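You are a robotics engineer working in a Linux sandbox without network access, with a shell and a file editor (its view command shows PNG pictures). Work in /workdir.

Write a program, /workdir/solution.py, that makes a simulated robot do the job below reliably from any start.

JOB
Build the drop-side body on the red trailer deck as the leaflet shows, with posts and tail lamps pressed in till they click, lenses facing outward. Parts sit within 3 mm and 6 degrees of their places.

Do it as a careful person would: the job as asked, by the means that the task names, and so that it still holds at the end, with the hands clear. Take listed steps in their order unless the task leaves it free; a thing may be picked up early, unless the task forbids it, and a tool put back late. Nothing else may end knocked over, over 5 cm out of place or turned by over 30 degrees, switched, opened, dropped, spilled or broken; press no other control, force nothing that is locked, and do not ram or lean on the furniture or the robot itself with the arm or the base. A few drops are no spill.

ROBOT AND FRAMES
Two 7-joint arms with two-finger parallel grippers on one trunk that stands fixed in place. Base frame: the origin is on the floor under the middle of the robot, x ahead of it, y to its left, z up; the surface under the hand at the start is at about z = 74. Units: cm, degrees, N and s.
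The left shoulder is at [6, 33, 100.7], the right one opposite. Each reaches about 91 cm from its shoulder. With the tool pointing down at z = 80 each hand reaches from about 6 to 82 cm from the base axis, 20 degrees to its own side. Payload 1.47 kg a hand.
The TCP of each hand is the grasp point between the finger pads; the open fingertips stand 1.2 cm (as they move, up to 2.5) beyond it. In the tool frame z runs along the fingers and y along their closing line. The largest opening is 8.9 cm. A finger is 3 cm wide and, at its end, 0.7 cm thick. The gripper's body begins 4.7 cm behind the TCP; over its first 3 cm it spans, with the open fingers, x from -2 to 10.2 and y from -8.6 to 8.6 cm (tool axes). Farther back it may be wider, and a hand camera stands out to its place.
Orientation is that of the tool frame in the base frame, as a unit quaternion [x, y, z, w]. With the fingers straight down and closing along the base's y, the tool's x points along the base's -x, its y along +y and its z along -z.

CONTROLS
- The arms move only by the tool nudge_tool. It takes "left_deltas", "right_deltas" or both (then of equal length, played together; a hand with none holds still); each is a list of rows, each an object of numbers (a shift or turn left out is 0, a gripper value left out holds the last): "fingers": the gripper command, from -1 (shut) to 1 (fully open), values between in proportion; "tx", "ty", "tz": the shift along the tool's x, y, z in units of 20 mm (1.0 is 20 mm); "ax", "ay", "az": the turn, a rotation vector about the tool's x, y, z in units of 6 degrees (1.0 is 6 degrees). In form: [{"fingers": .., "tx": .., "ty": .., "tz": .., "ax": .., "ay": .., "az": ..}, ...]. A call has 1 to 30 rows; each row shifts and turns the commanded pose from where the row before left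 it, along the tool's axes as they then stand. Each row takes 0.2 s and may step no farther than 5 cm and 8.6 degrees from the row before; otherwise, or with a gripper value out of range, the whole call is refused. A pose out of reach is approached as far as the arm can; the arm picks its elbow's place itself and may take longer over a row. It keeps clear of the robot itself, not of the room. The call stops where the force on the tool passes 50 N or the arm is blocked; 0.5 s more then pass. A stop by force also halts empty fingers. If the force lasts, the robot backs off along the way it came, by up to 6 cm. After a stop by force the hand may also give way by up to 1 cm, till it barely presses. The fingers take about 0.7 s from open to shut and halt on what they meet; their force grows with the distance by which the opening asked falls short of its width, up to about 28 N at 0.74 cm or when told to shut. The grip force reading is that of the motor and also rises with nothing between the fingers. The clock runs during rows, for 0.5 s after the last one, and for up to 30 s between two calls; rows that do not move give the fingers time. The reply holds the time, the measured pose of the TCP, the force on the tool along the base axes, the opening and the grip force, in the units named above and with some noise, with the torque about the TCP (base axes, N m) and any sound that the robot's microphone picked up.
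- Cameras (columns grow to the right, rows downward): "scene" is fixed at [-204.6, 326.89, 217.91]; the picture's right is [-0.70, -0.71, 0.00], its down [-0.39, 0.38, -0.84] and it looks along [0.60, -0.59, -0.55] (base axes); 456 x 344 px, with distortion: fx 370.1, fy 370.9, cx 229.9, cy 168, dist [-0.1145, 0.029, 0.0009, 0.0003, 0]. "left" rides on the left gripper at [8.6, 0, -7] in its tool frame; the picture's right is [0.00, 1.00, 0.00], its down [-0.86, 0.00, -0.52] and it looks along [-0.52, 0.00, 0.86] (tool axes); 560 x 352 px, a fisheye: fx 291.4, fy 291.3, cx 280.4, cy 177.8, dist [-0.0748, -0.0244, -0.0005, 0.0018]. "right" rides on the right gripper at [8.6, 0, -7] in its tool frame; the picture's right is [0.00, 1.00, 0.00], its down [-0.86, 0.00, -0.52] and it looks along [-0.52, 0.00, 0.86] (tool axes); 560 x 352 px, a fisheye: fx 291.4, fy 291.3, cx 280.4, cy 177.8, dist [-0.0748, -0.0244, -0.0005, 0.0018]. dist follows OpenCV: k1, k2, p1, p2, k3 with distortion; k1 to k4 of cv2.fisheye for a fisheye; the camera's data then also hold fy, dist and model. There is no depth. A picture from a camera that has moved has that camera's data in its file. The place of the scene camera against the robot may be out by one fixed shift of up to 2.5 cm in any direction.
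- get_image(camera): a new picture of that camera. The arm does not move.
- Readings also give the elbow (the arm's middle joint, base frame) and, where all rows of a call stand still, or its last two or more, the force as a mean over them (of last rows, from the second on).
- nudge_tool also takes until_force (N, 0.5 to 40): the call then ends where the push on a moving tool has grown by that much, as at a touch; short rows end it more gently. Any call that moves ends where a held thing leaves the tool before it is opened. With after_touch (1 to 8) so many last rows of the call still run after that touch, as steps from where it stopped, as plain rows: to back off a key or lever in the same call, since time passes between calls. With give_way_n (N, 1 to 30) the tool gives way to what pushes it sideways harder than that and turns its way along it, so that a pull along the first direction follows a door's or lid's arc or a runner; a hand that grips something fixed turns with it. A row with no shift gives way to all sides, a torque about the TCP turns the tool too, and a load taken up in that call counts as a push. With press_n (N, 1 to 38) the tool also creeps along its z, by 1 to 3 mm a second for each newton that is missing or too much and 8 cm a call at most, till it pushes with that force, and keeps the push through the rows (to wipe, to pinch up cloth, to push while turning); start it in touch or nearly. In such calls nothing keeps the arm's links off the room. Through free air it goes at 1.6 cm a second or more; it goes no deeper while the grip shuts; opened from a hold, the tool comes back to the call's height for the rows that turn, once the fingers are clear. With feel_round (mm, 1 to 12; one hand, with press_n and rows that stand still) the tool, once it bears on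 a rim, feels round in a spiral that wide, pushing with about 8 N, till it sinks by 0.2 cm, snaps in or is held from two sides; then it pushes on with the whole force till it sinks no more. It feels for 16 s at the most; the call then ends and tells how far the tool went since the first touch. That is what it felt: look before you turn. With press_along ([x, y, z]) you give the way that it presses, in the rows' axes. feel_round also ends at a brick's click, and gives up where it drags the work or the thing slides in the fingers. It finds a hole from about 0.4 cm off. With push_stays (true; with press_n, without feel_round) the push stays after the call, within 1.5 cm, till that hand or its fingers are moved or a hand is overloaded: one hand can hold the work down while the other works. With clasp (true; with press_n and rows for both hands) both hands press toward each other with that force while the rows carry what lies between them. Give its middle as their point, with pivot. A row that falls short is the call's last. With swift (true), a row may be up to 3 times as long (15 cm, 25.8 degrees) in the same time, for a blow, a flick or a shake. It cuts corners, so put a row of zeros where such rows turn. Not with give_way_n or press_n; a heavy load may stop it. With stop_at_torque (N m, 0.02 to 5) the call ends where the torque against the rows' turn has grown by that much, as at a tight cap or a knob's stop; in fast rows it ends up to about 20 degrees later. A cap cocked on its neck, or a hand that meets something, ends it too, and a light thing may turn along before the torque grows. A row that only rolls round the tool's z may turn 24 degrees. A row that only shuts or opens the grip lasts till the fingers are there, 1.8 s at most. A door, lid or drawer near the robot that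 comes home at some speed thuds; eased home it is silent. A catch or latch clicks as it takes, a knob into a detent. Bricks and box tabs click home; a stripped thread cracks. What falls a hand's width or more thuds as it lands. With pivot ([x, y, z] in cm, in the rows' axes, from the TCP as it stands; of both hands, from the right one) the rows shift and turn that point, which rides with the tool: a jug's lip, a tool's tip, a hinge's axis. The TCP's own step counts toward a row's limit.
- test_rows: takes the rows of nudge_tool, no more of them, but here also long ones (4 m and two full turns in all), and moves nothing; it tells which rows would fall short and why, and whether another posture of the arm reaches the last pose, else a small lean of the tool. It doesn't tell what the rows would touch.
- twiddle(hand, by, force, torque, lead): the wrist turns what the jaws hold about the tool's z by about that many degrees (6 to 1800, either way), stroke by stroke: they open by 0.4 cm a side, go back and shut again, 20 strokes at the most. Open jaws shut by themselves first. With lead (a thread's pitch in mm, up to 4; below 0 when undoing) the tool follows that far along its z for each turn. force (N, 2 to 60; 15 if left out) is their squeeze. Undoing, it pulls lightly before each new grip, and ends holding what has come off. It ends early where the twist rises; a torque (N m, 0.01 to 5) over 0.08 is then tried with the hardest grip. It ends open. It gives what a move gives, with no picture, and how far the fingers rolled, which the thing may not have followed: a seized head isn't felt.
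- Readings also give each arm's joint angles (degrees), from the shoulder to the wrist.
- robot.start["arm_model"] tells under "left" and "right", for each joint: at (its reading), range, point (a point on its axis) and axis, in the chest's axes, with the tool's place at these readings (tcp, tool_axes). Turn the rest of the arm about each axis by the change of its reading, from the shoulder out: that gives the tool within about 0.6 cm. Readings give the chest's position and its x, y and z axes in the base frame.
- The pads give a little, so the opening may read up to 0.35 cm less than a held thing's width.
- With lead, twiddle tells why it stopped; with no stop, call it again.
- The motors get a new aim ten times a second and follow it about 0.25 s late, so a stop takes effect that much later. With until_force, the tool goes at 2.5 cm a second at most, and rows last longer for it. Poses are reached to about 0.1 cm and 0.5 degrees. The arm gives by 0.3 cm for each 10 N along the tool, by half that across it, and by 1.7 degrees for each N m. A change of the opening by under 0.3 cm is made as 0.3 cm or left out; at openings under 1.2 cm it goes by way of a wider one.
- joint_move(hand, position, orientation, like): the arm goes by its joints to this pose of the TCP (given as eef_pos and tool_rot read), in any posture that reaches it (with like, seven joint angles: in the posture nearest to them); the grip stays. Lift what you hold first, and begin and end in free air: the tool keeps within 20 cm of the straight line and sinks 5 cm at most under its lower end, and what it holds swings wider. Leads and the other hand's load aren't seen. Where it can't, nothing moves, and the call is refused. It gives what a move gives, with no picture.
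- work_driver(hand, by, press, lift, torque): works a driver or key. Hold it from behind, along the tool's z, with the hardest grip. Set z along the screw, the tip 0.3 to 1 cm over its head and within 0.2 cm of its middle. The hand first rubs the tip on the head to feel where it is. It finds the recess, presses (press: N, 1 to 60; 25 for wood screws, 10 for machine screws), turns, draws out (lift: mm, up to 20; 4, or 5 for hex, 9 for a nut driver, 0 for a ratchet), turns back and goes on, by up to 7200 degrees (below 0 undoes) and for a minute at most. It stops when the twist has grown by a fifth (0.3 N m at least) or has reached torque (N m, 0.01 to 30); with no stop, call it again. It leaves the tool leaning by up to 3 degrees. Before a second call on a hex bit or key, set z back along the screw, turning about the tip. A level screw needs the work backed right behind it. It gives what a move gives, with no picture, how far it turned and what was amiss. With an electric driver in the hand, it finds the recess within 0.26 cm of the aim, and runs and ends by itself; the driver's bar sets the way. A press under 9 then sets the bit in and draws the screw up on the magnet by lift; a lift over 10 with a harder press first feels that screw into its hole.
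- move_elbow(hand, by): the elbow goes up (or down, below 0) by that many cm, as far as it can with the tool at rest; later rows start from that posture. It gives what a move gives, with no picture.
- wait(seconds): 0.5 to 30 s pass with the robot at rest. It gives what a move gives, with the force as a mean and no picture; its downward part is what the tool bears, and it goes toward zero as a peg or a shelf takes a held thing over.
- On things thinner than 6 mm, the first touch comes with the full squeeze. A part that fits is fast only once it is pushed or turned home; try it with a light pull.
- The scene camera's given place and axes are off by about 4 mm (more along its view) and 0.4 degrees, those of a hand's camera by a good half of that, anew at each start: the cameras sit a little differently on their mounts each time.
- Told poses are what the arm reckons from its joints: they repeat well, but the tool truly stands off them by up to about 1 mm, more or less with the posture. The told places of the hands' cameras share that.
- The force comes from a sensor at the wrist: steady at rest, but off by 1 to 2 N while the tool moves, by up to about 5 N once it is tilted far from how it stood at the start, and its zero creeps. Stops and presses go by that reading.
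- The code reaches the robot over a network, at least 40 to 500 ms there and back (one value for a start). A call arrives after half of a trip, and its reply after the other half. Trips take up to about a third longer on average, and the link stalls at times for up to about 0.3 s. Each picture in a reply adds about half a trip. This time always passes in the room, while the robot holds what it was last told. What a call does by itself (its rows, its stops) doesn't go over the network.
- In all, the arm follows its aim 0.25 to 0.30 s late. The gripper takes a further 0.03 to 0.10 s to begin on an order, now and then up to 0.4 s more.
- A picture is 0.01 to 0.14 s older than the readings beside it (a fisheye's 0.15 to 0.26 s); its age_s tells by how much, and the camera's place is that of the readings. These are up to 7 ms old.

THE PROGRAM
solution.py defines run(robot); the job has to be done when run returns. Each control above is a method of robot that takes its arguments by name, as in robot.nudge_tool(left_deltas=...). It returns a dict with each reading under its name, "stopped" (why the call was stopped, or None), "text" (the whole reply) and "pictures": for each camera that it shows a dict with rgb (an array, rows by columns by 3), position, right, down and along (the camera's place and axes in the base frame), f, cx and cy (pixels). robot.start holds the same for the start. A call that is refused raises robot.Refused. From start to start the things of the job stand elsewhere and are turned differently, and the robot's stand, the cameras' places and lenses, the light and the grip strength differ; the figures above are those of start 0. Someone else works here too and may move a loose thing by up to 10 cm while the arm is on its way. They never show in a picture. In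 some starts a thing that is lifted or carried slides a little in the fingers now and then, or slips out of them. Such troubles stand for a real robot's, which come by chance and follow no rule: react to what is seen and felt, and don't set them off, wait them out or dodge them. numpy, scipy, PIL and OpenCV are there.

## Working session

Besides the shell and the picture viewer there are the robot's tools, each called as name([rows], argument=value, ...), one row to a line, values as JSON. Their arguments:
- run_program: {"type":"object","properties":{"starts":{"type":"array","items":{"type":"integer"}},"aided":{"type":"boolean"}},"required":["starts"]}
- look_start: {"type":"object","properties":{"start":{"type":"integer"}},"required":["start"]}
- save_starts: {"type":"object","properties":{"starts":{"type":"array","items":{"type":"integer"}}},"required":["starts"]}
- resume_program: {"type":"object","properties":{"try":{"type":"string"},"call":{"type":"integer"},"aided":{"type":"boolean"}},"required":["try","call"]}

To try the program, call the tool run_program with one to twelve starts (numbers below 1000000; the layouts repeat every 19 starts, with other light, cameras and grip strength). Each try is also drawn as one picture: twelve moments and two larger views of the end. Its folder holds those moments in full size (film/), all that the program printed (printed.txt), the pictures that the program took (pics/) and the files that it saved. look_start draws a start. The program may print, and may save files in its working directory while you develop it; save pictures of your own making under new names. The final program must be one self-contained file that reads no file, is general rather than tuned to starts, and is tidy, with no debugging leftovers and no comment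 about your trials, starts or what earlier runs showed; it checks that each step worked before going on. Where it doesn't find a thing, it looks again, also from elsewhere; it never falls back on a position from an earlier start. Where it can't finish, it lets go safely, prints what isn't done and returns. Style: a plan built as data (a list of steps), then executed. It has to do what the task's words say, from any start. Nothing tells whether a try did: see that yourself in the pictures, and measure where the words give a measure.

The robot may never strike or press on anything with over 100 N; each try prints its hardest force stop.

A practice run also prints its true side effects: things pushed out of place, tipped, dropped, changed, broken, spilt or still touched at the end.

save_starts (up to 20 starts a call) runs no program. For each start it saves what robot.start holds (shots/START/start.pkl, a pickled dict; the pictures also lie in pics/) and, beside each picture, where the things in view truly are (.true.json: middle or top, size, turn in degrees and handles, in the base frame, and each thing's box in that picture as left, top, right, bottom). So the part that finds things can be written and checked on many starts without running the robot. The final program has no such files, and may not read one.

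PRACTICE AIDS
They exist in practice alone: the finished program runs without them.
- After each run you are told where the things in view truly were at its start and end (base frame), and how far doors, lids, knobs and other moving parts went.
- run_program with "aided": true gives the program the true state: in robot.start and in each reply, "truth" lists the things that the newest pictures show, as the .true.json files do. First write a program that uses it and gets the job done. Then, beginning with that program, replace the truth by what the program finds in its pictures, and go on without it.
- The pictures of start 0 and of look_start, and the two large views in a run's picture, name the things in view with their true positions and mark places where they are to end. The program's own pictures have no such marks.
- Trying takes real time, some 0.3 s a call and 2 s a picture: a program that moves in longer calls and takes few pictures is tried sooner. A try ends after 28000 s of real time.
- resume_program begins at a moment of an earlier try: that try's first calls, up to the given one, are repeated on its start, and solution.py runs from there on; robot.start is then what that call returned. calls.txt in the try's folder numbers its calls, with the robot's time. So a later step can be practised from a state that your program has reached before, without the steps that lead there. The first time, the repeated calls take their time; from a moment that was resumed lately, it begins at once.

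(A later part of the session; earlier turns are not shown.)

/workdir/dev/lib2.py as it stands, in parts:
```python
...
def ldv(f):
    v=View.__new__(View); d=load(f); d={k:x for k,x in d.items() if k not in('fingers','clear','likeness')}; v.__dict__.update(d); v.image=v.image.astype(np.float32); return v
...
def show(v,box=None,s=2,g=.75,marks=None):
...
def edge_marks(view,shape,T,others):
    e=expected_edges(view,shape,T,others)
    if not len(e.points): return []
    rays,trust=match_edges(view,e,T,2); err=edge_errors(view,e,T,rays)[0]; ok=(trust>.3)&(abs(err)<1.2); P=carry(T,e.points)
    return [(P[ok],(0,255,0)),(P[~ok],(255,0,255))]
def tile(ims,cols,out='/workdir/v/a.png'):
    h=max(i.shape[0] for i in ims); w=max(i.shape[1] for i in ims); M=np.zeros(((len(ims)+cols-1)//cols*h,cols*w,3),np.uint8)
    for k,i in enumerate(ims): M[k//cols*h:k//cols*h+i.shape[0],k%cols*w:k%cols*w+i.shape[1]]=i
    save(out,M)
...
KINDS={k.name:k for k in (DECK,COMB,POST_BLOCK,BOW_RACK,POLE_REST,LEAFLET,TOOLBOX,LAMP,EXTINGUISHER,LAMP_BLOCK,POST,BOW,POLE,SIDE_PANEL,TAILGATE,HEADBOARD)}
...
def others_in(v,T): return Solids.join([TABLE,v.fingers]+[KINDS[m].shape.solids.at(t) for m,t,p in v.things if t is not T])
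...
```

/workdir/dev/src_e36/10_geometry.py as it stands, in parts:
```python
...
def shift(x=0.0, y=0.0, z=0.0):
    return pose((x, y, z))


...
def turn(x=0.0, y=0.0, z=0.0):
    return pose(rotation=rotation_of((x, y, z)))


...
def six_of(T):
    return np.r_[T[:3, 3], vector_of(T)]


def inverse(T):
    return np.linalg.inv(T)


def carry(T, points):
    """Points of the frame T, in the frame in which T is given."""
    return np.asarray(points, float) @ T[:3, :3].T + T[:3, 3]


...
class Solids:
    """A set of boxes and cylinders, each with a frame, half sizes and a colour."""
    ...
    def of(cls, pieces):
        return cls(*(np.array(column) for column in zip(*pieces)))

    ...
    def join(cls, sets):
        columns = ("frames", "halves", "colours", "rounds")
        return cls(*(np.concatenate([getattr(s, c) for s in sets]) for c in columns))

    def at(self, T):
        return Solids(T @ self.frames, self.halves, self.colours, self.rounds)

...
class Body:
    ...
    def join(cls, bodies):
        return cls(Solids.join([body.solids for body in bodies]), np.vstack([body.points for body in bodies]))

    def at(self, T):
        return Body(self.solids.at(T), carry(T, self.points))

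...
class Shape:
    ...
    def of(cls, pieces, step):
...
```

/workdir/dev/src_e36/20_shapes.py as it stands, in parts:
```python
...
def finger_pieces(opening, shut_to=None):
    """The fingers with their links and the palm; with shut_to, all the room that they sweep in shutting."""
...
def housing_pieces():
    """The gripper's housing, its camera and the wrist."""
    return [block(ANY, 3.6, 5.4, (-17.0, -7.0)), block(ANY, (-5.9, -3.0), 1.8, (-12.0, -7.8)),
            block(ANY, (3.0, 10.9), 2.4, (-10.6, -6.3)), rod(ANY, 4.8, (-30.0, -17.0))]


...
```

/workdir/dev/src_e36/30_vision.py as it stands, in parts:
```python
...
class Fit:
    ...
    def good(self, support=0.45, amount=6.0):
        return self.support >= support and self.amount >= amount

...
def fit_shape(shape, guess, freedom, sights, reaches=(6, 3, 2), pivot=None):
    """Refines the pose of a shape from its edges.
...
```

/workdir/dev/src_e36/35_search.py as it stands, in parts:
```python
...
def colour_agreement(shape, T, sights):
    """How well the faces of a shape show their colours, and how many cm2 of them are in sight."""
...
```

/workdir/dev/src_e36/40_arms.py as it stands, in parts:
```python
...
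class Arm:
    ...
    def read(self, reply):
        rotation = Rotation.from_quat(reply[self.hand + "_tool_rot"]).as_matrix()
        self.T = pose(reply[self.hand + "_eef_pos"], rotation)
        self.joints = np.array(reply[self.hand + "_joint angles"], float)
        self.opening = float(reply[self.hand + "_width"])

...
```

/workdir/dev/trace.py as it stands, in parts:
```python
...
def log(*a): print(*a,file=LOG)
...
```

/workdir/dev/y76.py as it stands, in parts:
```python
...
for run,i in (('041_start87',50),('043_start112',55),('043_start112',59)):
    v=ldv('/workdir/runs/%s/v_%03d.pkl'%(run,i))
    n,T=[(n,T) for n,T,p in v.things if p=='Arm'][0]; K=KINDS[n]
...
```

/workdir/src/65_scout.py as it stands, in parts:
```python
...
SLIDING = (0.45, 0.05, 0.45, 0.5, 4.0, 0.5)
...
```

View /workdir/v/a.png

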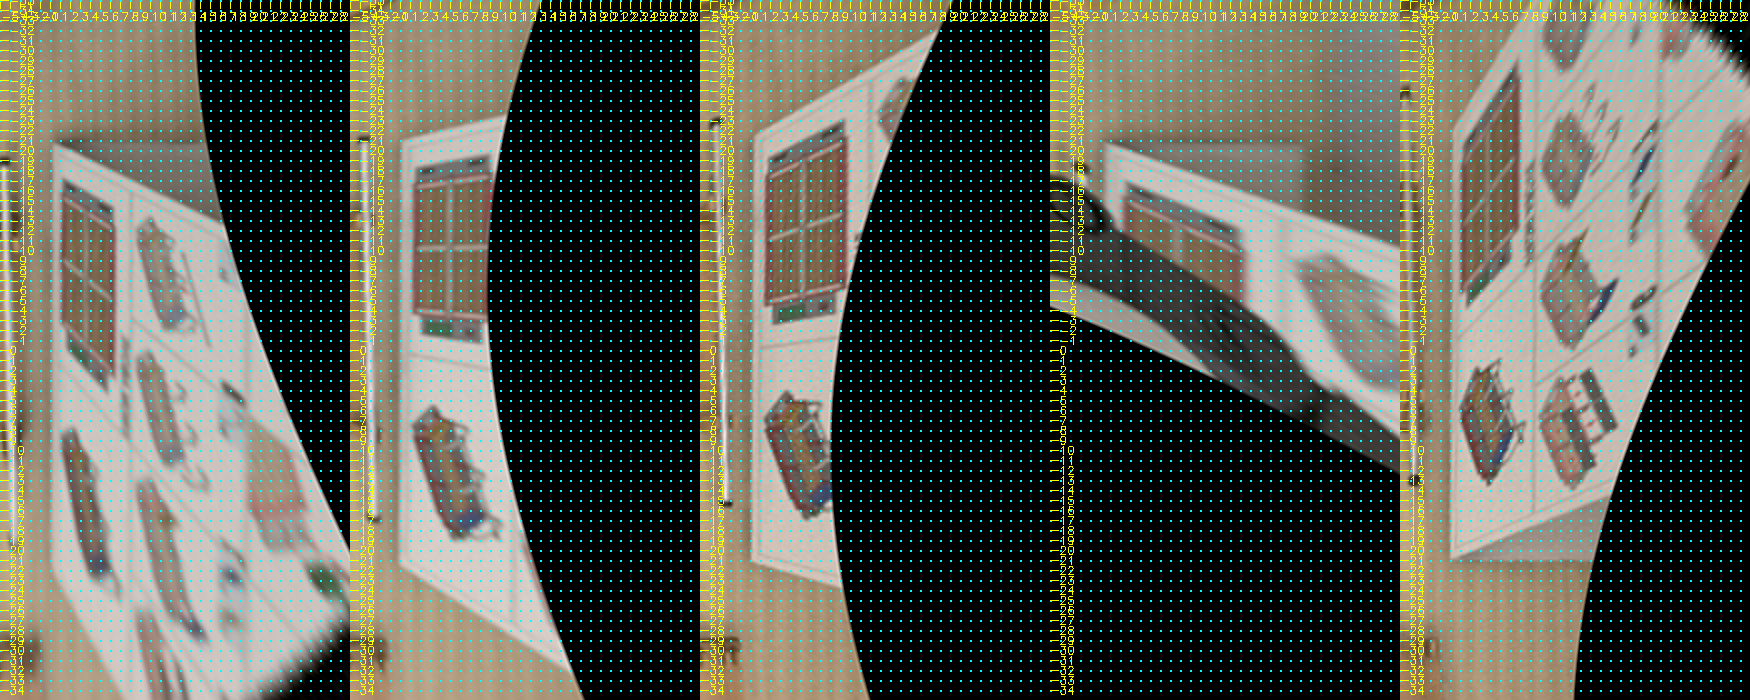

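```bash
cd /workdir/dev && cat > y84.py <<'E'
from lib2 import *
for run in sorted(glob.glob('/workdir/runs/0[34]*_start*')):
  if int(run.split('/')[-1][:3])<36: continue
  try: L=open(run+'/log.txt').read().split('\n')
  except: continue
  for k,l in enumerate(L):
    if l.startswith('  SIDE'):
      j=max(i for i in range(k) if ' look ' in L[i]); i=int(L[j].split()[-1])
      try: v=ldv(run+'/v_%03d.pkl'%i)
      except Exception: continue
      held=[(n,T) for n,T,p in v.things if p=='Arm']
      if not held or held[0][0] not in('side panel','tailgate','headboard') or v.grip is not None: continue
      n,T=held[0]; K=KINDS[n]
      o=Solids.join([others_in(v,T),Solids.of(finger_pieces(v.partner[1])+housing_pieces()).at(v.partner[0])]); pivot=inverse(T)@v.partner[0]
      f=fit_shape(K.shape,T,SLIDING,[(v,o)],(12,8,5,3,2),pivot); out='%.2f %3.0f col %.2f %s'%(f.support,f.amount,colour_agreement(K.shape,f.T,[(v,o)])[0],six_of(inverse(T@pivot)@f.T@pivot)[[0,2,4]])
      if not f.good(.6):
        sw=[fit_shape(K.shape,T@pivot@shift(x,0,z)@turn(y=s)@inverse(pivot),SLIDING,[(v,o)],(9,5,3,2),pivot) for x in (-1,0,1) for z in (-2.4,-1.6,-.8,0,.8) for s in np.arange(-35,36,55/K.shape.radius)]
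        f=max(sw,key=lambda f:f.support); out+=' -> %.2f %3.0f col %.2f %s'%(f.support,f.amount,colour_agreement(K.shape,f.T,[(v,o)])[0],six_of(inverse(T@pivot)@f.T@pivot)[[0,2,4]])
      print(run[-12:],i,n,out,'|',l,flush=True)
E
OMP_NUM_THREADS=1 python y84.py
```

```text
/036_start12 103 side panel 0.83  89 col 0.66 [ 0.02 -0.13  0.24] |   SIDE [0.13 -0.05 -0.00] 0.1 truth-belief [0.11 -0.07 0.10]
/036_start17 72 side panel 0.90  83 col 0.86 [-0.02  0.3  -3.8 ] |   SIDE [0.23 0.11 -0.28] 3.8 truth-belief [0.05 0.08 0.11]
/036_start17 78 side panel 0.94  87 col 0.89 [-0.1  -0.04  1.66] |   SIDE [-0.14 0.15 -0.16] 1.8 truth-belief [0.04 -0.02 0.11]
/036_start17 96 side panel 0.77 100 col 0.64 [ 0.01  0.27 -0.43] |   SIDE [0.16 -0.00 -0.46] 0.9 truth-belief [-0.03 -0.01 0.24]
/037_start74 60 side panel 0.76 100 col 0.81 [ 0.02 -0.    0.37] |   SIDE [-0.04 0.14 -0.02] 0.3 
/037_start74 66 side panel 0.68  94 col 0.83 [ 0.05 -0.15 -0.01] |   SIDE [-0.05 0.14 0.01] 0.1 
/037_start75 58 tailgate 0.72 101 col 0.87 [-0.07 -0.1   0.34] |   SIDE [0.02 -0.01 0.34] 0.5 
/037_start75 61 tailgate 0.53  94 col 0.77 [ 0.01  0.22 -0.27] -> 0.56  93 col 0.72 [-0.56  0.55  0.16] |   SIDE [0.01 -0.01 -0.14] 0.2 
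/037_start77 52 side panel 0.60  93 col 0.73 [ 0.36 -0.24 -2.22] -> 0.62  93 col 0.73 [ 0.36 -0.23 -2.27] |   SIDE [-0.14 0.10 0.25] 2.2 
/038_start81 51 side panel 0.89  58 col 0.87 [-0.06 -0.07 -0.04] |   SIDE [0.01 0.09 0.14] 0.3 
/038_start81 56 side panel 0.98  87 col 0.84 [-0.08 -0.2   0.21] |   SIDE [-0.06 0.04 0.11] 0.6 
/038_start81 65 headboard 0.85  88 col 0.98 [-0.11 -0.06  0.44] |   SIDE [0.22 0.19 -0.03] 0.5 
/038_start82 43 side panel 0.60  88 col 0.86 [ 0.07  0.31 -1.05] |   SIDE [-0.14 -0.10 -0.27] 0.9 
/038_start82 55 side panel 0.56  98 col 0.77 [0.13 0.01 0.6 ] -> 0.57  98 col 0.76 [0.18 0.07 0.14] |   SIDE [0.06 0.03 -0.29] 0.5 
/038_start83 61 tailgate 0.98 105 col 0.89 [ 0.09 -0.17 -0.06] |   SIDE [0.05 -0.06 0.05] 0.2 
/038_start84 54 side panel 0.70  94 col 0.63 [ 0.06 -0.11 -1.94] |   SIDE [-0.22 -0.09 -0.02] 2.1 
/038_start85 55 tailgate 0.81  97 col 0.83 [-0.1   0.02  0.15] |   SIDE [0.09 0.17 0.04] 0.3 
/038_start85 58 tailgate 0.94 101 col 0.87 [-0.16  0.05  0.89] |   SIDE [-0.17 -0.01 -0.03] 1.0 
/038_start86 55 tailgate 0.96 102 col 0.78 [-0.08 -0.13  0.58] |   SIDE [-0.12 -0.11 0.06] 0.7 
/039_start92 53 side panel 0.24 100 col 0.56 [-0.06  0.39  6.32] -> 0.72  75 col 0.50 [ 0.29  0.95 -0.48] |   SIDE [0.01 0.04 -0.82] 0.6 
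/039_start93 58 side panel 0.95  89 col 0.76 [ 0.2 -0.1  0.5] |   SIDE [-0.17 0.09 -0.00] 0.3 
/039_start93 64 side panel 0.94  70 col 0.77 [ 0.39 -0.06 -0.02] |   SIDE [-0.19 0.09 0.08] 0.2 
/039_start94 60 tailgate 0.59  97 col 0.88 [-0.02 -0.2   0.26] -> 0.59  97 col 0.88 [ 0.01 -0.2   0.16] |   SIDE [-0.16 0.01 0.11] 0.4 
/039_start94 63 tailgate 0.81  90 col 0.83 [0.03 0.16 0.02] |   SIDE [-0.03 0.02 -0.13] 0.2 
/040_start87 76 side panel 0.52  91 col 0.79 [-0.07  0.11  1.22] -> 0.58  90 col 0.79 [-0.01  0.21  0.32] |   SIDE [-0.01 0.05 -0.25] 0.5 
/040_start95 52 side panel 0.74 102 col 0.95 [ 0.21 -0.23 -0.18] |   SIDE [0.13 0.18 0.24] 0.4 
/040_start96 55 tailgate 0.87  87 col 0.86 [-0.05 -0.15 -0.29] |   SIDE [0.10 0.08 0.32] 0.3 
/040_start96 58 tailgate 0.88  88 col 0.81 [-0.15  0.13  0.68] |   SIDE [-0.19 0.06 -0.16] 0.7 
/040_start98 47 side panel 0.53  90 col 0.86 [-0.11  0.46  2.49] -> 0.58  90 col 0.83 [-0.06  0.62  1.41] |   SIDE [-0.01 -0.05 -0.48] 2.5 
042_start100 53 side panel 0.88  55 col 0.78 [-0.06 -0.1  -0.01] |   SIDE [-0.13 0.10 0.08] 0.2 
042_start100 58 side panel 0.74  75 col 0.72 [-0.13 -0.11  0.86] |   SIDE [-0.07 0.07 0.07] 0.2 
042_start101 54 side panel 0.50  98 col 0.80 [ 0.06 -0.05  1.11] -> 0.53  98 col 0.80 [ 0.2   0.07 -0.46] |   SIDE [0.04 -0.06 -0.04] 0.9 
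042_start104 57 tailgate 0.69  95 col 0.84 [-0.09 -0.43  0.33] |   SIDE [-0.25 0.09 0.38] 0.6 
042_start104 60 tailgate 0.98 101 col 0.85 [-0.11  0.16  1.2 ] |   SIDE [-0.02 0.06 -0.13] 0.7 
042_start105 51 side panel 0.78 100 col 0.74 [-0.12  0.14  0.62] |   SIDE [0.01 0.10 -0.12] 0.4 
042_start105 67 tailgate 0.87 102 col 0.84 [-0.12 -0.13  0.97] |   SIDE [-0.04 -0.05 0.04] 1.1 
042_start106 55 side panel 0.28 101 col 0.44 [ 0.53 -0.71 -0.84] -> 0.50  98 col 0.46 [ 0.43 -1.11  2.99] |   SIDE [0.16 -0.10 0.03] 0.5 
042_start107 54 side panel 0.38  76 col 0.50 [-0.5   0.57  5.63] -> 0.81  69 col 0.54 [-0.14  1.1   0.42] |   SIDE [0.08 0.03 -1.16] 0.4 
042_start107 65 headboard 0.85  88 col 0.99 [ 0.04  0.02 -0.05] |   SIDE [0.07 0.13 -0.11] 0.3 
043_start109 64 headboard 0.43  75 col 0.90 [0.34 0.19 1.67] -> 0.48  76 col 0.90 [0.3 0.2 2.1] |   SIDE [0.37 0.10 -0.31] 0.9 
043_start110 100 tailgate 0.82  92 col 0.84 [-0.05  0.16  0.71] |   SIDE [-0.05 0.09 -0.10] 0.8 
043_start112 53 side panel 0.81  92 col 0.53 [ 0.07 -0.2  -0.66] |   SIDE [0.18 -0.12 0.03] 1.2 
043_start112 55 side panel 0.14  90 col 0.31 [ 0.35 -0.23 -2.5 ] -> 0.58 102 col 0.58 [-0.53 -1.44 14.01] |   SIDE [0.10 -0.10 -0.01] 0.1 
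043_start112 59 side panel 0.11  99 col 0.36 [-0.19 -0.19  0.94] -> 0.94  95 col 0.79 [-0.2  -2.36 22.8 ] |   SIDE [-0.09 0.08 0.03] 0.2 
043_start112 65 side panel 0.98  99 col 0.75 [ 0.19 -0.12  0.33] |   SIDE [-0.22 0.05 0.09] 0.3 
043_start112 77 side panel 0.84  96 col 0.76 [-0.68 -0.03 -0.26] |   SIDE [0.71 0.11 -0.04] 0.6 
043_start112 103 side panel 0.92  89 col 0.76 [ 0.28 -0.04  0.88] |   SIDE [-0.22 0.08 0.00] 0.7 
043_start113 43 side panel 0.84  88 col 0.78 [-0.17  0.54  0.66] |   SIDE [-0.07 -0.12 -0.38] 1.1 
043_start113 57 tailgate 0.59  96 col 0.88 [-0.05 -0.06 -0.05] -> 0.62  95 col 0.89 [-0.04 -0.05 -0.12] |   SIDE [-0.15 0.08 0.07] 0.2 
043_start113 60 tailgate 0.62  96 col 0.78 [-0.26 -0.07 -0.24] |   SIDE [0.10 -0.06 -0.01] 0.3 
043_start115 59 side panel 0.61  99 col 0.90 [ 0.33 -0.32 -3.09] |   SIDE [-0.04 -0.12 0.16] 2.9 
044_start116 50 side panel 0.87  98 col 0.78 [ 0.08  0.02 -0.15] |   SIDE [0.11 0.04 0.01] 0.3 
044_start116 62 side panel 0.85  99 col 0.65 [ 0.18 -0.17  0.15] |   SIDE [0.13 0.03 0.05] 0.5 
044_start116 74 side panel 0.89  86 col 0.82 [-0.2   0.33  1.54] |   SIDE [-0.00 0.13 -0.40] 1.8 
044_start116 86 side panel 0.88  88 col 0.84 [0.05 0.31 0.55] |   SIDE [0.15 0.07 -0.36] 0.9 
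044_start116 97 headboard 0.22  81 col 0.82 [-0.31  0.11  1.24] -> 0.78  92 col 0.99 [-0.57  1.44  0.55] |   SIDE [-0.19 0.04 -1.50] 0.5 
044_start116 106 headboard 0.73  93 col 0.98 [-0.08 -0.05  0.26] |   SIDE [-0.01 0.06 -0.01] 0.5 
044_start117 55 side panel 0.68  63 col 0.71 [-0.   -0.11 -0.08] |   SIDE [0.11 -0.08 0.07] 0.1 
044_start117 67 side panel 0.84  84 col 0.85 [-0.21  0.3   0.32] |   SIDE [-0.19 0.07 -0.27] 0.4 
044_start117 79 side panel 0.91  73 col 0.76 [-0.02  0.01 -0.12] |   SIDE [0.02 0.20 -0.13] 0.8 
044_start117 87 side panel 0.78 105 col 0.81 [ 0.19  0.   -0.55] |   SIDE [-0.02 0.12 -0.07] 0.5 
044_start117 95 side panel 0.94  75 col 0.79 [-0.02 -0.08  0.01] |   SIDE [0.19 0.12 0.02] 0.3 
044_start117 103 side panel 0.86  72 col 0.77 [-0.03 -0.01  0.62] |   SIDE [-0.07 0.04 -0.09] 0.5 
044_start117 111 side panel 0.75  73 col 0.75 [-0.   -0.1  -1.51] |   SIDE [-0.06 0.16 -0.02] 1.0 
044_start117 119 side panel 0.90  70 col 0.76 [-0.07  0.1   0.22] |   SIDE [-0.05 0.10 -0.17] 0.5 
044_start117 127 side panel 0.94  69 col 0.88 [ 0.03  0.08 -0.66] |   SIDE [0.10 0.01 -0.04] 0.7 
044_start117 135 side panel 0.88  74 col 0.77 [ 0.05 -0.14  0.57] |   SIDE [0.05 0.12 -0.02] 0.5 
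044_start117 143 side panel 0.92  57 col 0.90 [0.01 0.14 0.24] |   SIDE [-0.04 0.09 0.00] 0.1 
044_start117 156 side panel 0.81 104 col 0.71 [0.21 0.04 0.03] |   SIDE [0.23 -0.11 -0.10] 0.2 
044_start117 164 side panel 0.32  87 col 0.59 [ 0.06  0.45 -0.79] -> 0.84  96 col 0.85 [-0.15 -1.01  2.41] |   SIDE [-0.11 0.12 1.12] 2.7 
044_start118 44 side panel 0.21 101 col 0.72 [ 0.02 -0.19  1.25] -> 0.71  78 col 0.88 [ 0.14  1.42 -0.56] |   SIDE [0.15 0.08 -1.30] 0.5 
044_start118 52 side panel 0.86 100 col 0.87 [ 0.22 -0.29 -0.18] |   SIDE [0.00 -0.02 0.27] 0.4 
044_start118 60 side panel 0.90  93 col 0.87 [ 0.25 -0.11  0.69] |   SIDE [-0.02 -0.05 0.21] 1.0 
044_start118 73 side panel 0.85  99 col 0.86 [ 0.06  0.12 -0.21] |   SIDE [0.03 0.10 -0.10] 0.5 
044_start118 81 side panel 0.30  98 col 0.75 [-0.06  0.08 -1.09] -> 0.72  80 col 0.86 [-0.02  1.15 -2.43] |   SIDE [-0.17 0.14 -1.25] 2.3 
044_start118 89 side panel 0.74  95 col 0.83 [-0.07 -0.14 -0.88] |   SIDE [-0.09 0.11 0.05] 1.0 
044_start118 106 side panel 0.73  98 col 0.78 [-0.27 -0.05 -0.44] |   SIDE [-0.06 -0.07 0.07] 0.3 
044_start118 108 side panel 0.61  99 col 0.77 [ 0.02 -0.04 -2.8 ] |   SIDE [2.05 -0.05 -0.12] 3.1 
044_start118 121 side panel 0.78  96 col 0.89 [0.12 0.05 0.73] |   SIDE [-0.01 0.01 -0.08] 1.1 
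044_start119 65 side panel 0.61  89 col 0.32 [-0.09  0.38  1.01] |   SIDE [-0.13 0.10 -0.01] 0.2 
044_start119 74 side panel 0.61 103 col 0.35 [-0.11  0.15 -1.07] |   SIDE [-0.15 0.05 -0.00] 0.2 
044_start119 83 side panel 0.63  89 col 0.36 [-0.01  0.26 -1.13] |   SIDE [-0.20 0.10 -0.05] 0.2 
044_start119 92 side panel 0.51  89 col 0.37 [-0.15  0.62  0.41] -> 0.58  79 col 0.36 [-0.24  0.72  2.  ] |   SIDE [0.01 0.01 0.04] 0.1 
044_start119 101 side panel 0.73 103 col 0.36 [-0.26  0.17  0.49] |   SIDE [-0.01 -0.01 0.01] 0.1 
044_start119 110 side panel 0.74  86 col 0.38 [-0.09  0.35  0.31] |   SIDE [0.02 -0.01 0.04] 0.1 
044_start119 119 side panel 0.52  81 col 0.33 [-0.25  0.45  0.28] -> 0.55  77 col 0.34 [-0.22  0.47  0.15] |   SIDE [-0.14 0.06 -0.01] 0.3 
044_start119 128 side panel 0.62  87 col 0.32 [-0.15  0.14 -1.66] |   SIDE [-0.16 0.10 -0.00] 0.2 
044_start119 137 side panel 0.54  79 col 0.38 [-0.07  0.59 -0.48] -> 0.59  78 col 0.38 [-0.08  0.6  -0.52] |   SIDE [-0.17 0.07 -0.02] 0.2 
044_start119 146 side panel 0.57  81 col 0.38 [-0.19  0.58  0.59] -> 0.66  78 col 0.37 [-0.27  0.64  1.83] |   SIDE [-0.00 0.02 -0.00] 0.1 
044_start119 155 side panel 0.68  87 col 0.37 [-0.15  0.43 -0.52] |   SIDE [-0.03 -0.03 0.04] 0.1 
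044_start120 55 side panel 0.73  99 col 0.86 [-0.2   0.06  0.03] |   SIDE [-0.24 0.07 0.04] 0.2 
044_start120 63 side panel 0.77  96 col 0.88 [-0.04  0.26  0.61] |   SIDE [0.01 0.02 -0.21] 0.5 
044_start120 71 side panel 0.59  97 col 0.92 [-0.13  0.22  0.09] -> 0.62  98 col 0.91 [-0.1   0.25 -0.15] |   SIDE [0.01 0.13 -0.02] 0.2 
044_start120 84 side panel 0.76  96 col 0.88 [-0.07  0.38  0.01] |   SIDE [-0.08 0.11 -0.26] 0.2 
044_start120 92 side panel 0.73  99 col 0.86 [ 0.06  0.24 -1.13] |   SIDE [0.12 0.02 -0.06] 1.4 
044_start120 100 side panel 0.56  99 col 0.91 [-0.14  0.22  0.16] -> 0.58  99 col 0.89 [-0.07  0.18 -1.01] |   SIDE [-0.25 0.03 -0.03] 0.5 
044_start121 66 side panel 0.51  94 col 0.41 [-0.01  0.16  1.26] -> 0.54  98 col 0.39 [ 0.1   0.32 -0.58] |   SIDE [0.16 0.11 0.04] 0.1 
044_start121 74 side panel 0.53  99 col 0.40 [ 0.19 -0.03 -1.81] -> 0.53 100 col 0.40 [ 0.19 -0.02 -1.76] |   SIDE [-0.00 0.01 0.01] 0.1 
044_start121 82 side panel 0.51  95 col 0.42 [-0.11  0.11  2.02] -> 0.51  94 col 0.41 [-0.04  0.23  0.83] |   SIDE [0.15 0.10 0.04] 0.1 
044_start121 90 side panel 0.61  97 col 0.45 [ 0.18  0.29 -1.94] |   SIDE [-0.01 -0.00 -0.01] 0.1 
044_start121 98 side panel 0.53 100 col 0.48 [-0.1  -0.29  1.83] -> 0.58 101 col 0.46 [-0.01 -0.19  0.07] |   SIDE [0.09 0.10 0.08] 0.0 
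044_start121 106 side panel 0.50  97 col 0.41 [ 0.24  0.14 -1.63] -> 0.54  93 col 0.41 [ 0.19  0.24 -0.62] |   SIDE [0.02 -0.02 -0.01] 0.1 
044_start121 114 side panel 0.44  99 col 0.43 [-0.02 -0.2   2.44] -> 0.48  94 col 0.40 [0.12 0.22 0.05] |   SIDE [0.16 0.09 0.01] 0.1 
044_start121 122 side panel 0.52 100 col 0.48 [-0.11 -0.48 -0.  ] -> 0.53 100 col 0.48 [-0.12 -0.48 -0.03] |   SIDE [0.15 0.10 -0.01] 0.2 
044_start121 130 side panel 0.45 101 col 0.50 [ 0.17 -0.25 -1.71] -> 0.53  99 col 0.48 [ 0.06 -0.33  0.2 ] |   SIDE [-0.13 0.03 0.52] 0.2 
044_start121 138 side panel 0.85  96 col 0.75 [-0.04  0.09  3.58] |   SIDE [0.34 -0.01 -0.22] 3.6 
044_start121 154 side panel 0.49  99 col 0.40 [ 0.28 -0.15 -1.79] -> 0.50 100 col 0.38 [ 0.22 -0.02 -0.31] |   SIDE [0.00 0.05 -0.02] 0.0 
044_start121 164 side panel 0.46 100 col 0.45 [-0.15 -0.24  0.57] -> 0.52 100 col 0.44 [ 0.02 -0.36 -2.5 ] |   SIDE [0.15 0.13 -0.00] 0.1 
044_start121 174 side panel 0.55  99 col 0.45 [-0.33  0.09  1.08] -> 0.58  99 col 0.45 [-0.32  0.11  0.93] |   SIDE [0.16 0.10 -0.01] 0.1 
044_start121 184 side panel 0.51 101 col 0.41 [ 0.19  0.01 -1.94] -> 0.52 100 col 0.41 [ 0.25  0.01 -2.16] |   SIDE [-0.03 0.03 -0.01] 0.1 
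044_start121 194 side panel 0.52  98 col 0.40 [ 0.31  0.02 -0.79] -> 0.55  98 col 0.40 [ 0.34  0.   -1.06] |   SIDE [-0.03 0.03 -0.03] 0.0 
044_start121 203 side panel 0.54  98 col 0.42 [-0.2  -0.19 -0.27] -> 0.59  95 col 0.40 [-0.16 -0.05 -1.5 ] |   SIDE [0.15 0.09 -0.04] 0.2 
044_start121 213 side panel 0.48 100 col 0.49 [-0.13 -0.22  2.24] -> 0.50  95 col 0.47 [ 0.01  0.2  -0.12] |   SIDE [0.17 0.12 0.02] 0.1 
044_start121 223 side panel 0.56 100 col 0.49 [ 0.03 -0.12  0.19] -> 0.58  99 col 0.47 [ 0.16  0.16 -1.7 ] |   SIDE [-0.01 -0.01 -0.03] 0.1 
044_start121 233 side panel 0.87 100 col 0.78 [ 0.07 -0.07 -0.06] |   SIDE [-0.16 -0.06 0.06] 0.4 
044_start121 249 side panel 0.53  91 col 0.62 [-0.1   0.16  1.14] -> 0.55  91 col 0.62 [-0.1   0.14  1.16] |   SIDE [-0.09 -0.04 -0.19] 1.4 
044_start121 258 side panel 0.49  84 col 0.66 [-0.46  0.17  0.26] -> 0.68  84 col 0.64 [-0.51  0.31  0.68] |   SIDE [0.50 0.12 -0.14] 1.0 
044_start121 268 side panel 0.67  91 col 0.67 [-0.32  0.29 -0.83] |   SIDE [0.38 0.06 -0.23] 0.9 
044_start121 278 side panel 0.62  91 col 0.62 [ 0.16  0.36 -0.57] |   SIDE [0.04 0.00 -0.31] 0.4 
044_start121 288 side panel 0.51  93 col 0.63 [-0.12  0.17  1.15] -> 0.62  93 col 0.62 [ 0.07  0.23 -0.98] |   SIDE [-0.03 -0.01 -0.25] 0.9 
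044_start121 298 side panel 0.65  85 col 0.59 [-0.21  0.34  0.26] |   SIDE [-0.47 0.03 -0.30] 0.4 
044_start121 308 side panel 0.70  91 col 0.62 [-0.32  0.09  1.59] |   SIDE [0.20 0.08 -0.17] 1.6 
044_start121 318 side panel 0.78  92 col 0.64 [-0.36  0.19 -0.5 ] |   SIDE [0.50 0.11 -0.20] 1.2 
044_start121 328 side panel 0.71  82 col 0.66 [0.29 0.35 0.57] |   SIDE [-0.23 -0.09 -0.33] 0.9 
044_start121 342 side panel 0.66  93 col 0.67 [0.   0.22 1.89] |   SIDE [0.10 0.01 -0.17] 2.0 
044_start121 351 side panel 0.60  89 col 0.66 [ 0.01  0.17 -4.84] -> 0.62  89 col 0.66 [ 0.    0.17 -4.81] |   SIDE [0.39 0.11 -0.29] 4.9 
044_start121 360 side panel 0.49  85 col 0.62 [-0.17  0.42 -0.29] -> 0.60  75 col 0.61 [-0.14  0.49 -0.85] |   SIDE [1.47 0.10 -0.32] 1.1 
044_start121 362 side panel 0.43  95 col 0.60 [0.26 0.01 2.39] -> 0.58  90 col 0.57 [ 1.04 -0.07  4.82] |   SIDE [-1.24 0.13 -0.12] 5.2 
044_start121 371 side panel 0.59  93 col 0.62 [-0.16  0.15  0.75] -> 0.59  93 col 0.62 [-0.21  0.13  1.05] |   SIDE [-0.07 0.03 -0.27] 0.9 
044_start121 380 side panel 0.52  92 col 0.63 [-0.22  0.19  0.95] -> 0.57  94 col 0.61 [-0.1  0.3 -0.9] |   SIDE [-0.22 0.00 -0.21] 1.0 
044_start121 389 side panel 0.66  91 col 0.66 [-0.09  0.16  0.85] |   SIDE [-0.12 0.01 -0.26] 0.7 
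044_start121 398 side panel 0.45  94 col 0.65 [-0.15  0.22  0.4 ] -> 0.58  85 col 0.63 [-0.11  0.48 -1.19] |   SIDE [0.08 0.09 -0.44] 1.3 
044_start121 407 side panel 0.70  93 col 0.66 [-0.3   0.12 -0.67] |   SIDE [0.45 0.09 -0.16] 1.1 
044_start121 416 side panel 0.50  94 col 0.70 [-0.08  0.25 -0.1 ] -> 0.65  95 col 0.69 [-0.05  0.36 -0.75] |   SIDE [0.04 0.10 -0.23] 1.2 
044_start121 425 side panel 0.62  85 col 0.61 [0.   0.34 1.67] |   SIDE [0.01 -0.00 -0.47] 1.8 
044_start121 434 side panel 0.09  93 col 0.51 [-0.27  0.35  3.68] -> 0.80  62 col 0.68 [  0.67   1.44 -14.15] |   SIDE [-0.20 -0.01 -2.43] 14.3 
```

```bash
cd /workdir/dev && grep -n -B12 -A14 "look . 055" ../runs/042_start106/log.txt | cut -c1-150; cat > y85.py <<'E'
from lib2 import *
ims=[]
for run,i in (('042_start106',55),('044_start119',137),('044_start121',114)):
    v=ldv('/workdir/runs/%s/v_%03d.pkl'%(run,i))
    n,T=[(n,T) for n,T,p in v.things if p=='Arm'][0]; K=KINDS[n]
    o=Solids.join([others_in(v,T),Solids.of(finger_pieces(v.partner[1])+housing_pieces()).at(v.partner[0])]); pivot=inverse(T)@v.partner[0]
    sw=[fit_shape(K.shape,T@pivot@shift(x,0,z)@turn(y=s)@inverse(pivot),SLIDING,[(v,o)],(9,5,3,2),pivot) for x in (-1,0,1) for z in (-2.4,-1.6,-.8,0,.8) for s in np.arange(-35,36,55/K.shape.radius)]
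    f=max(sw,key=lambda f:f.support)
    for t in (T,f.T): ims.append(show(v,(carry(T,K.shape.centre),280,150),2.8,marks=edge_marks(v,K.shape,t,o)))
tile(ims,2)
E
OMP_NUM_THREADS=1 python y85.py
```

```text
448-   #296 t711 r fing0.0 [67.95 -7.82 83.73] e [-0.08 -0.05 -0.09] 0.5 F [-2.  0.  0.] w0.57  
449-   #297 t714 r slide u9 [67.99 -7.75 90.78] e [-0.04 0.02 -0.04] 0.3 F [-0.  1. -0.] w0.53  
450-SEAT side panel right lean 0 at [67.93 -8.27 78.59] real 901
451-   #298 t716 r slide u7 [67.94 -7.95 90.66] e [0.01 0.03 -0.06] 0.3 F [0. 1. 0.] w0.53  
452-   #299 look r 054
453-  fit deck [0.01 -0.03 0.03 -0.02 0.02 0.04] 0.81 592
454-  fit load [-0.00 -0.00 -0.00 -0.00 -0.00 0.00] 0.00 0
455-   #300 t718 l fing8.9 [27.01 39.99 107.97] e [0.01 -0.01 -0.03] 0.2 F [-1.  0.  0.] w8.89  
456-   #301 t720 l slide [32.51 34.13 108.03] e [0.02 -0.05 0.03] 0.2 F [-1.  0.  0.] w8.89  
457-   #302 t722 l swing [53.41 -2.51 96.91] e [0.07 -0.08 -0.02] 0.1 F [-2. -0. -1.] w8.89  
458-   #303 t725 l slide u7 [55.03 -6.73 96.94] e [-1.17 3.18 0.01] 0.1 F [-2. -0. -1.] w8.89  
459-   #304 t726 l slide u7 [55.01 -6.73 96.91] e [-1.19 3.18 -0.02] 0.1 F [-2. -0. -1.] w8.89  
460:   #305 look l 055
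461-  fit deck [0.02 -0.34 -0.00 -0.20 0.06 -0.19] 0.74 624
462-  fit side panel [0.22 -0.01 -0.72 0.02 -0.98 -0.00] 0.28 102
463-   #306 t730 l slide [52.08 0.71 96.92] e [-0.07 -0.03 0.01] 0.2 F [-2. -0. -1.] w8.89  
464-   #307 t732 l swing [32.50 34.16 107.99] e [0.01 -0.02 -0.01] 0.1 F [-1. -0. -0.] w8.89  
465-   #308 t736 l slide u7 [26.96 39.96 107.98] e [-0.04 -0.04 -0.02] 0.2 F [-1. -0. -0.] w8.89  
466-  SIDE [0.16 -0.10 0.03] 0.5 
467-   #309 t737 r slide [67.92 -8.02 90.21] e [-0.02 -0.00 -0.04] 0.3 F [-0.  0.  0.] w0.53  
468-   #310 t743 r slide u5 [67.90 -7.87 83.08] e [-0.04 0.15 -0.07] 0.4 F [-1.  4.  2.] w0.53  
469-  inserted True [-0.04 0.15 -0.67]
470-   #311 t744 r fing2.2 [67.97 -8.04 83.01] e [0.03 -0.02 -0.14] 0.3 F [-0.  0.  0.] w2.20  
471-   #312 t746 r slide [65.91 -8.02 90.99] e [-0.02 -0.00 -0.16] 0.3 F [ 0.  1. -0.] w2.20  
472-   #313 look r 056
473-  fit deck [0.01 0.02 -0.00 -0.01 -0.00 0.01] 0.82 750
474-  fit side panel [-0.01 0.08 -0.01 1.20 0.01 -0.09] 0.67 61
```

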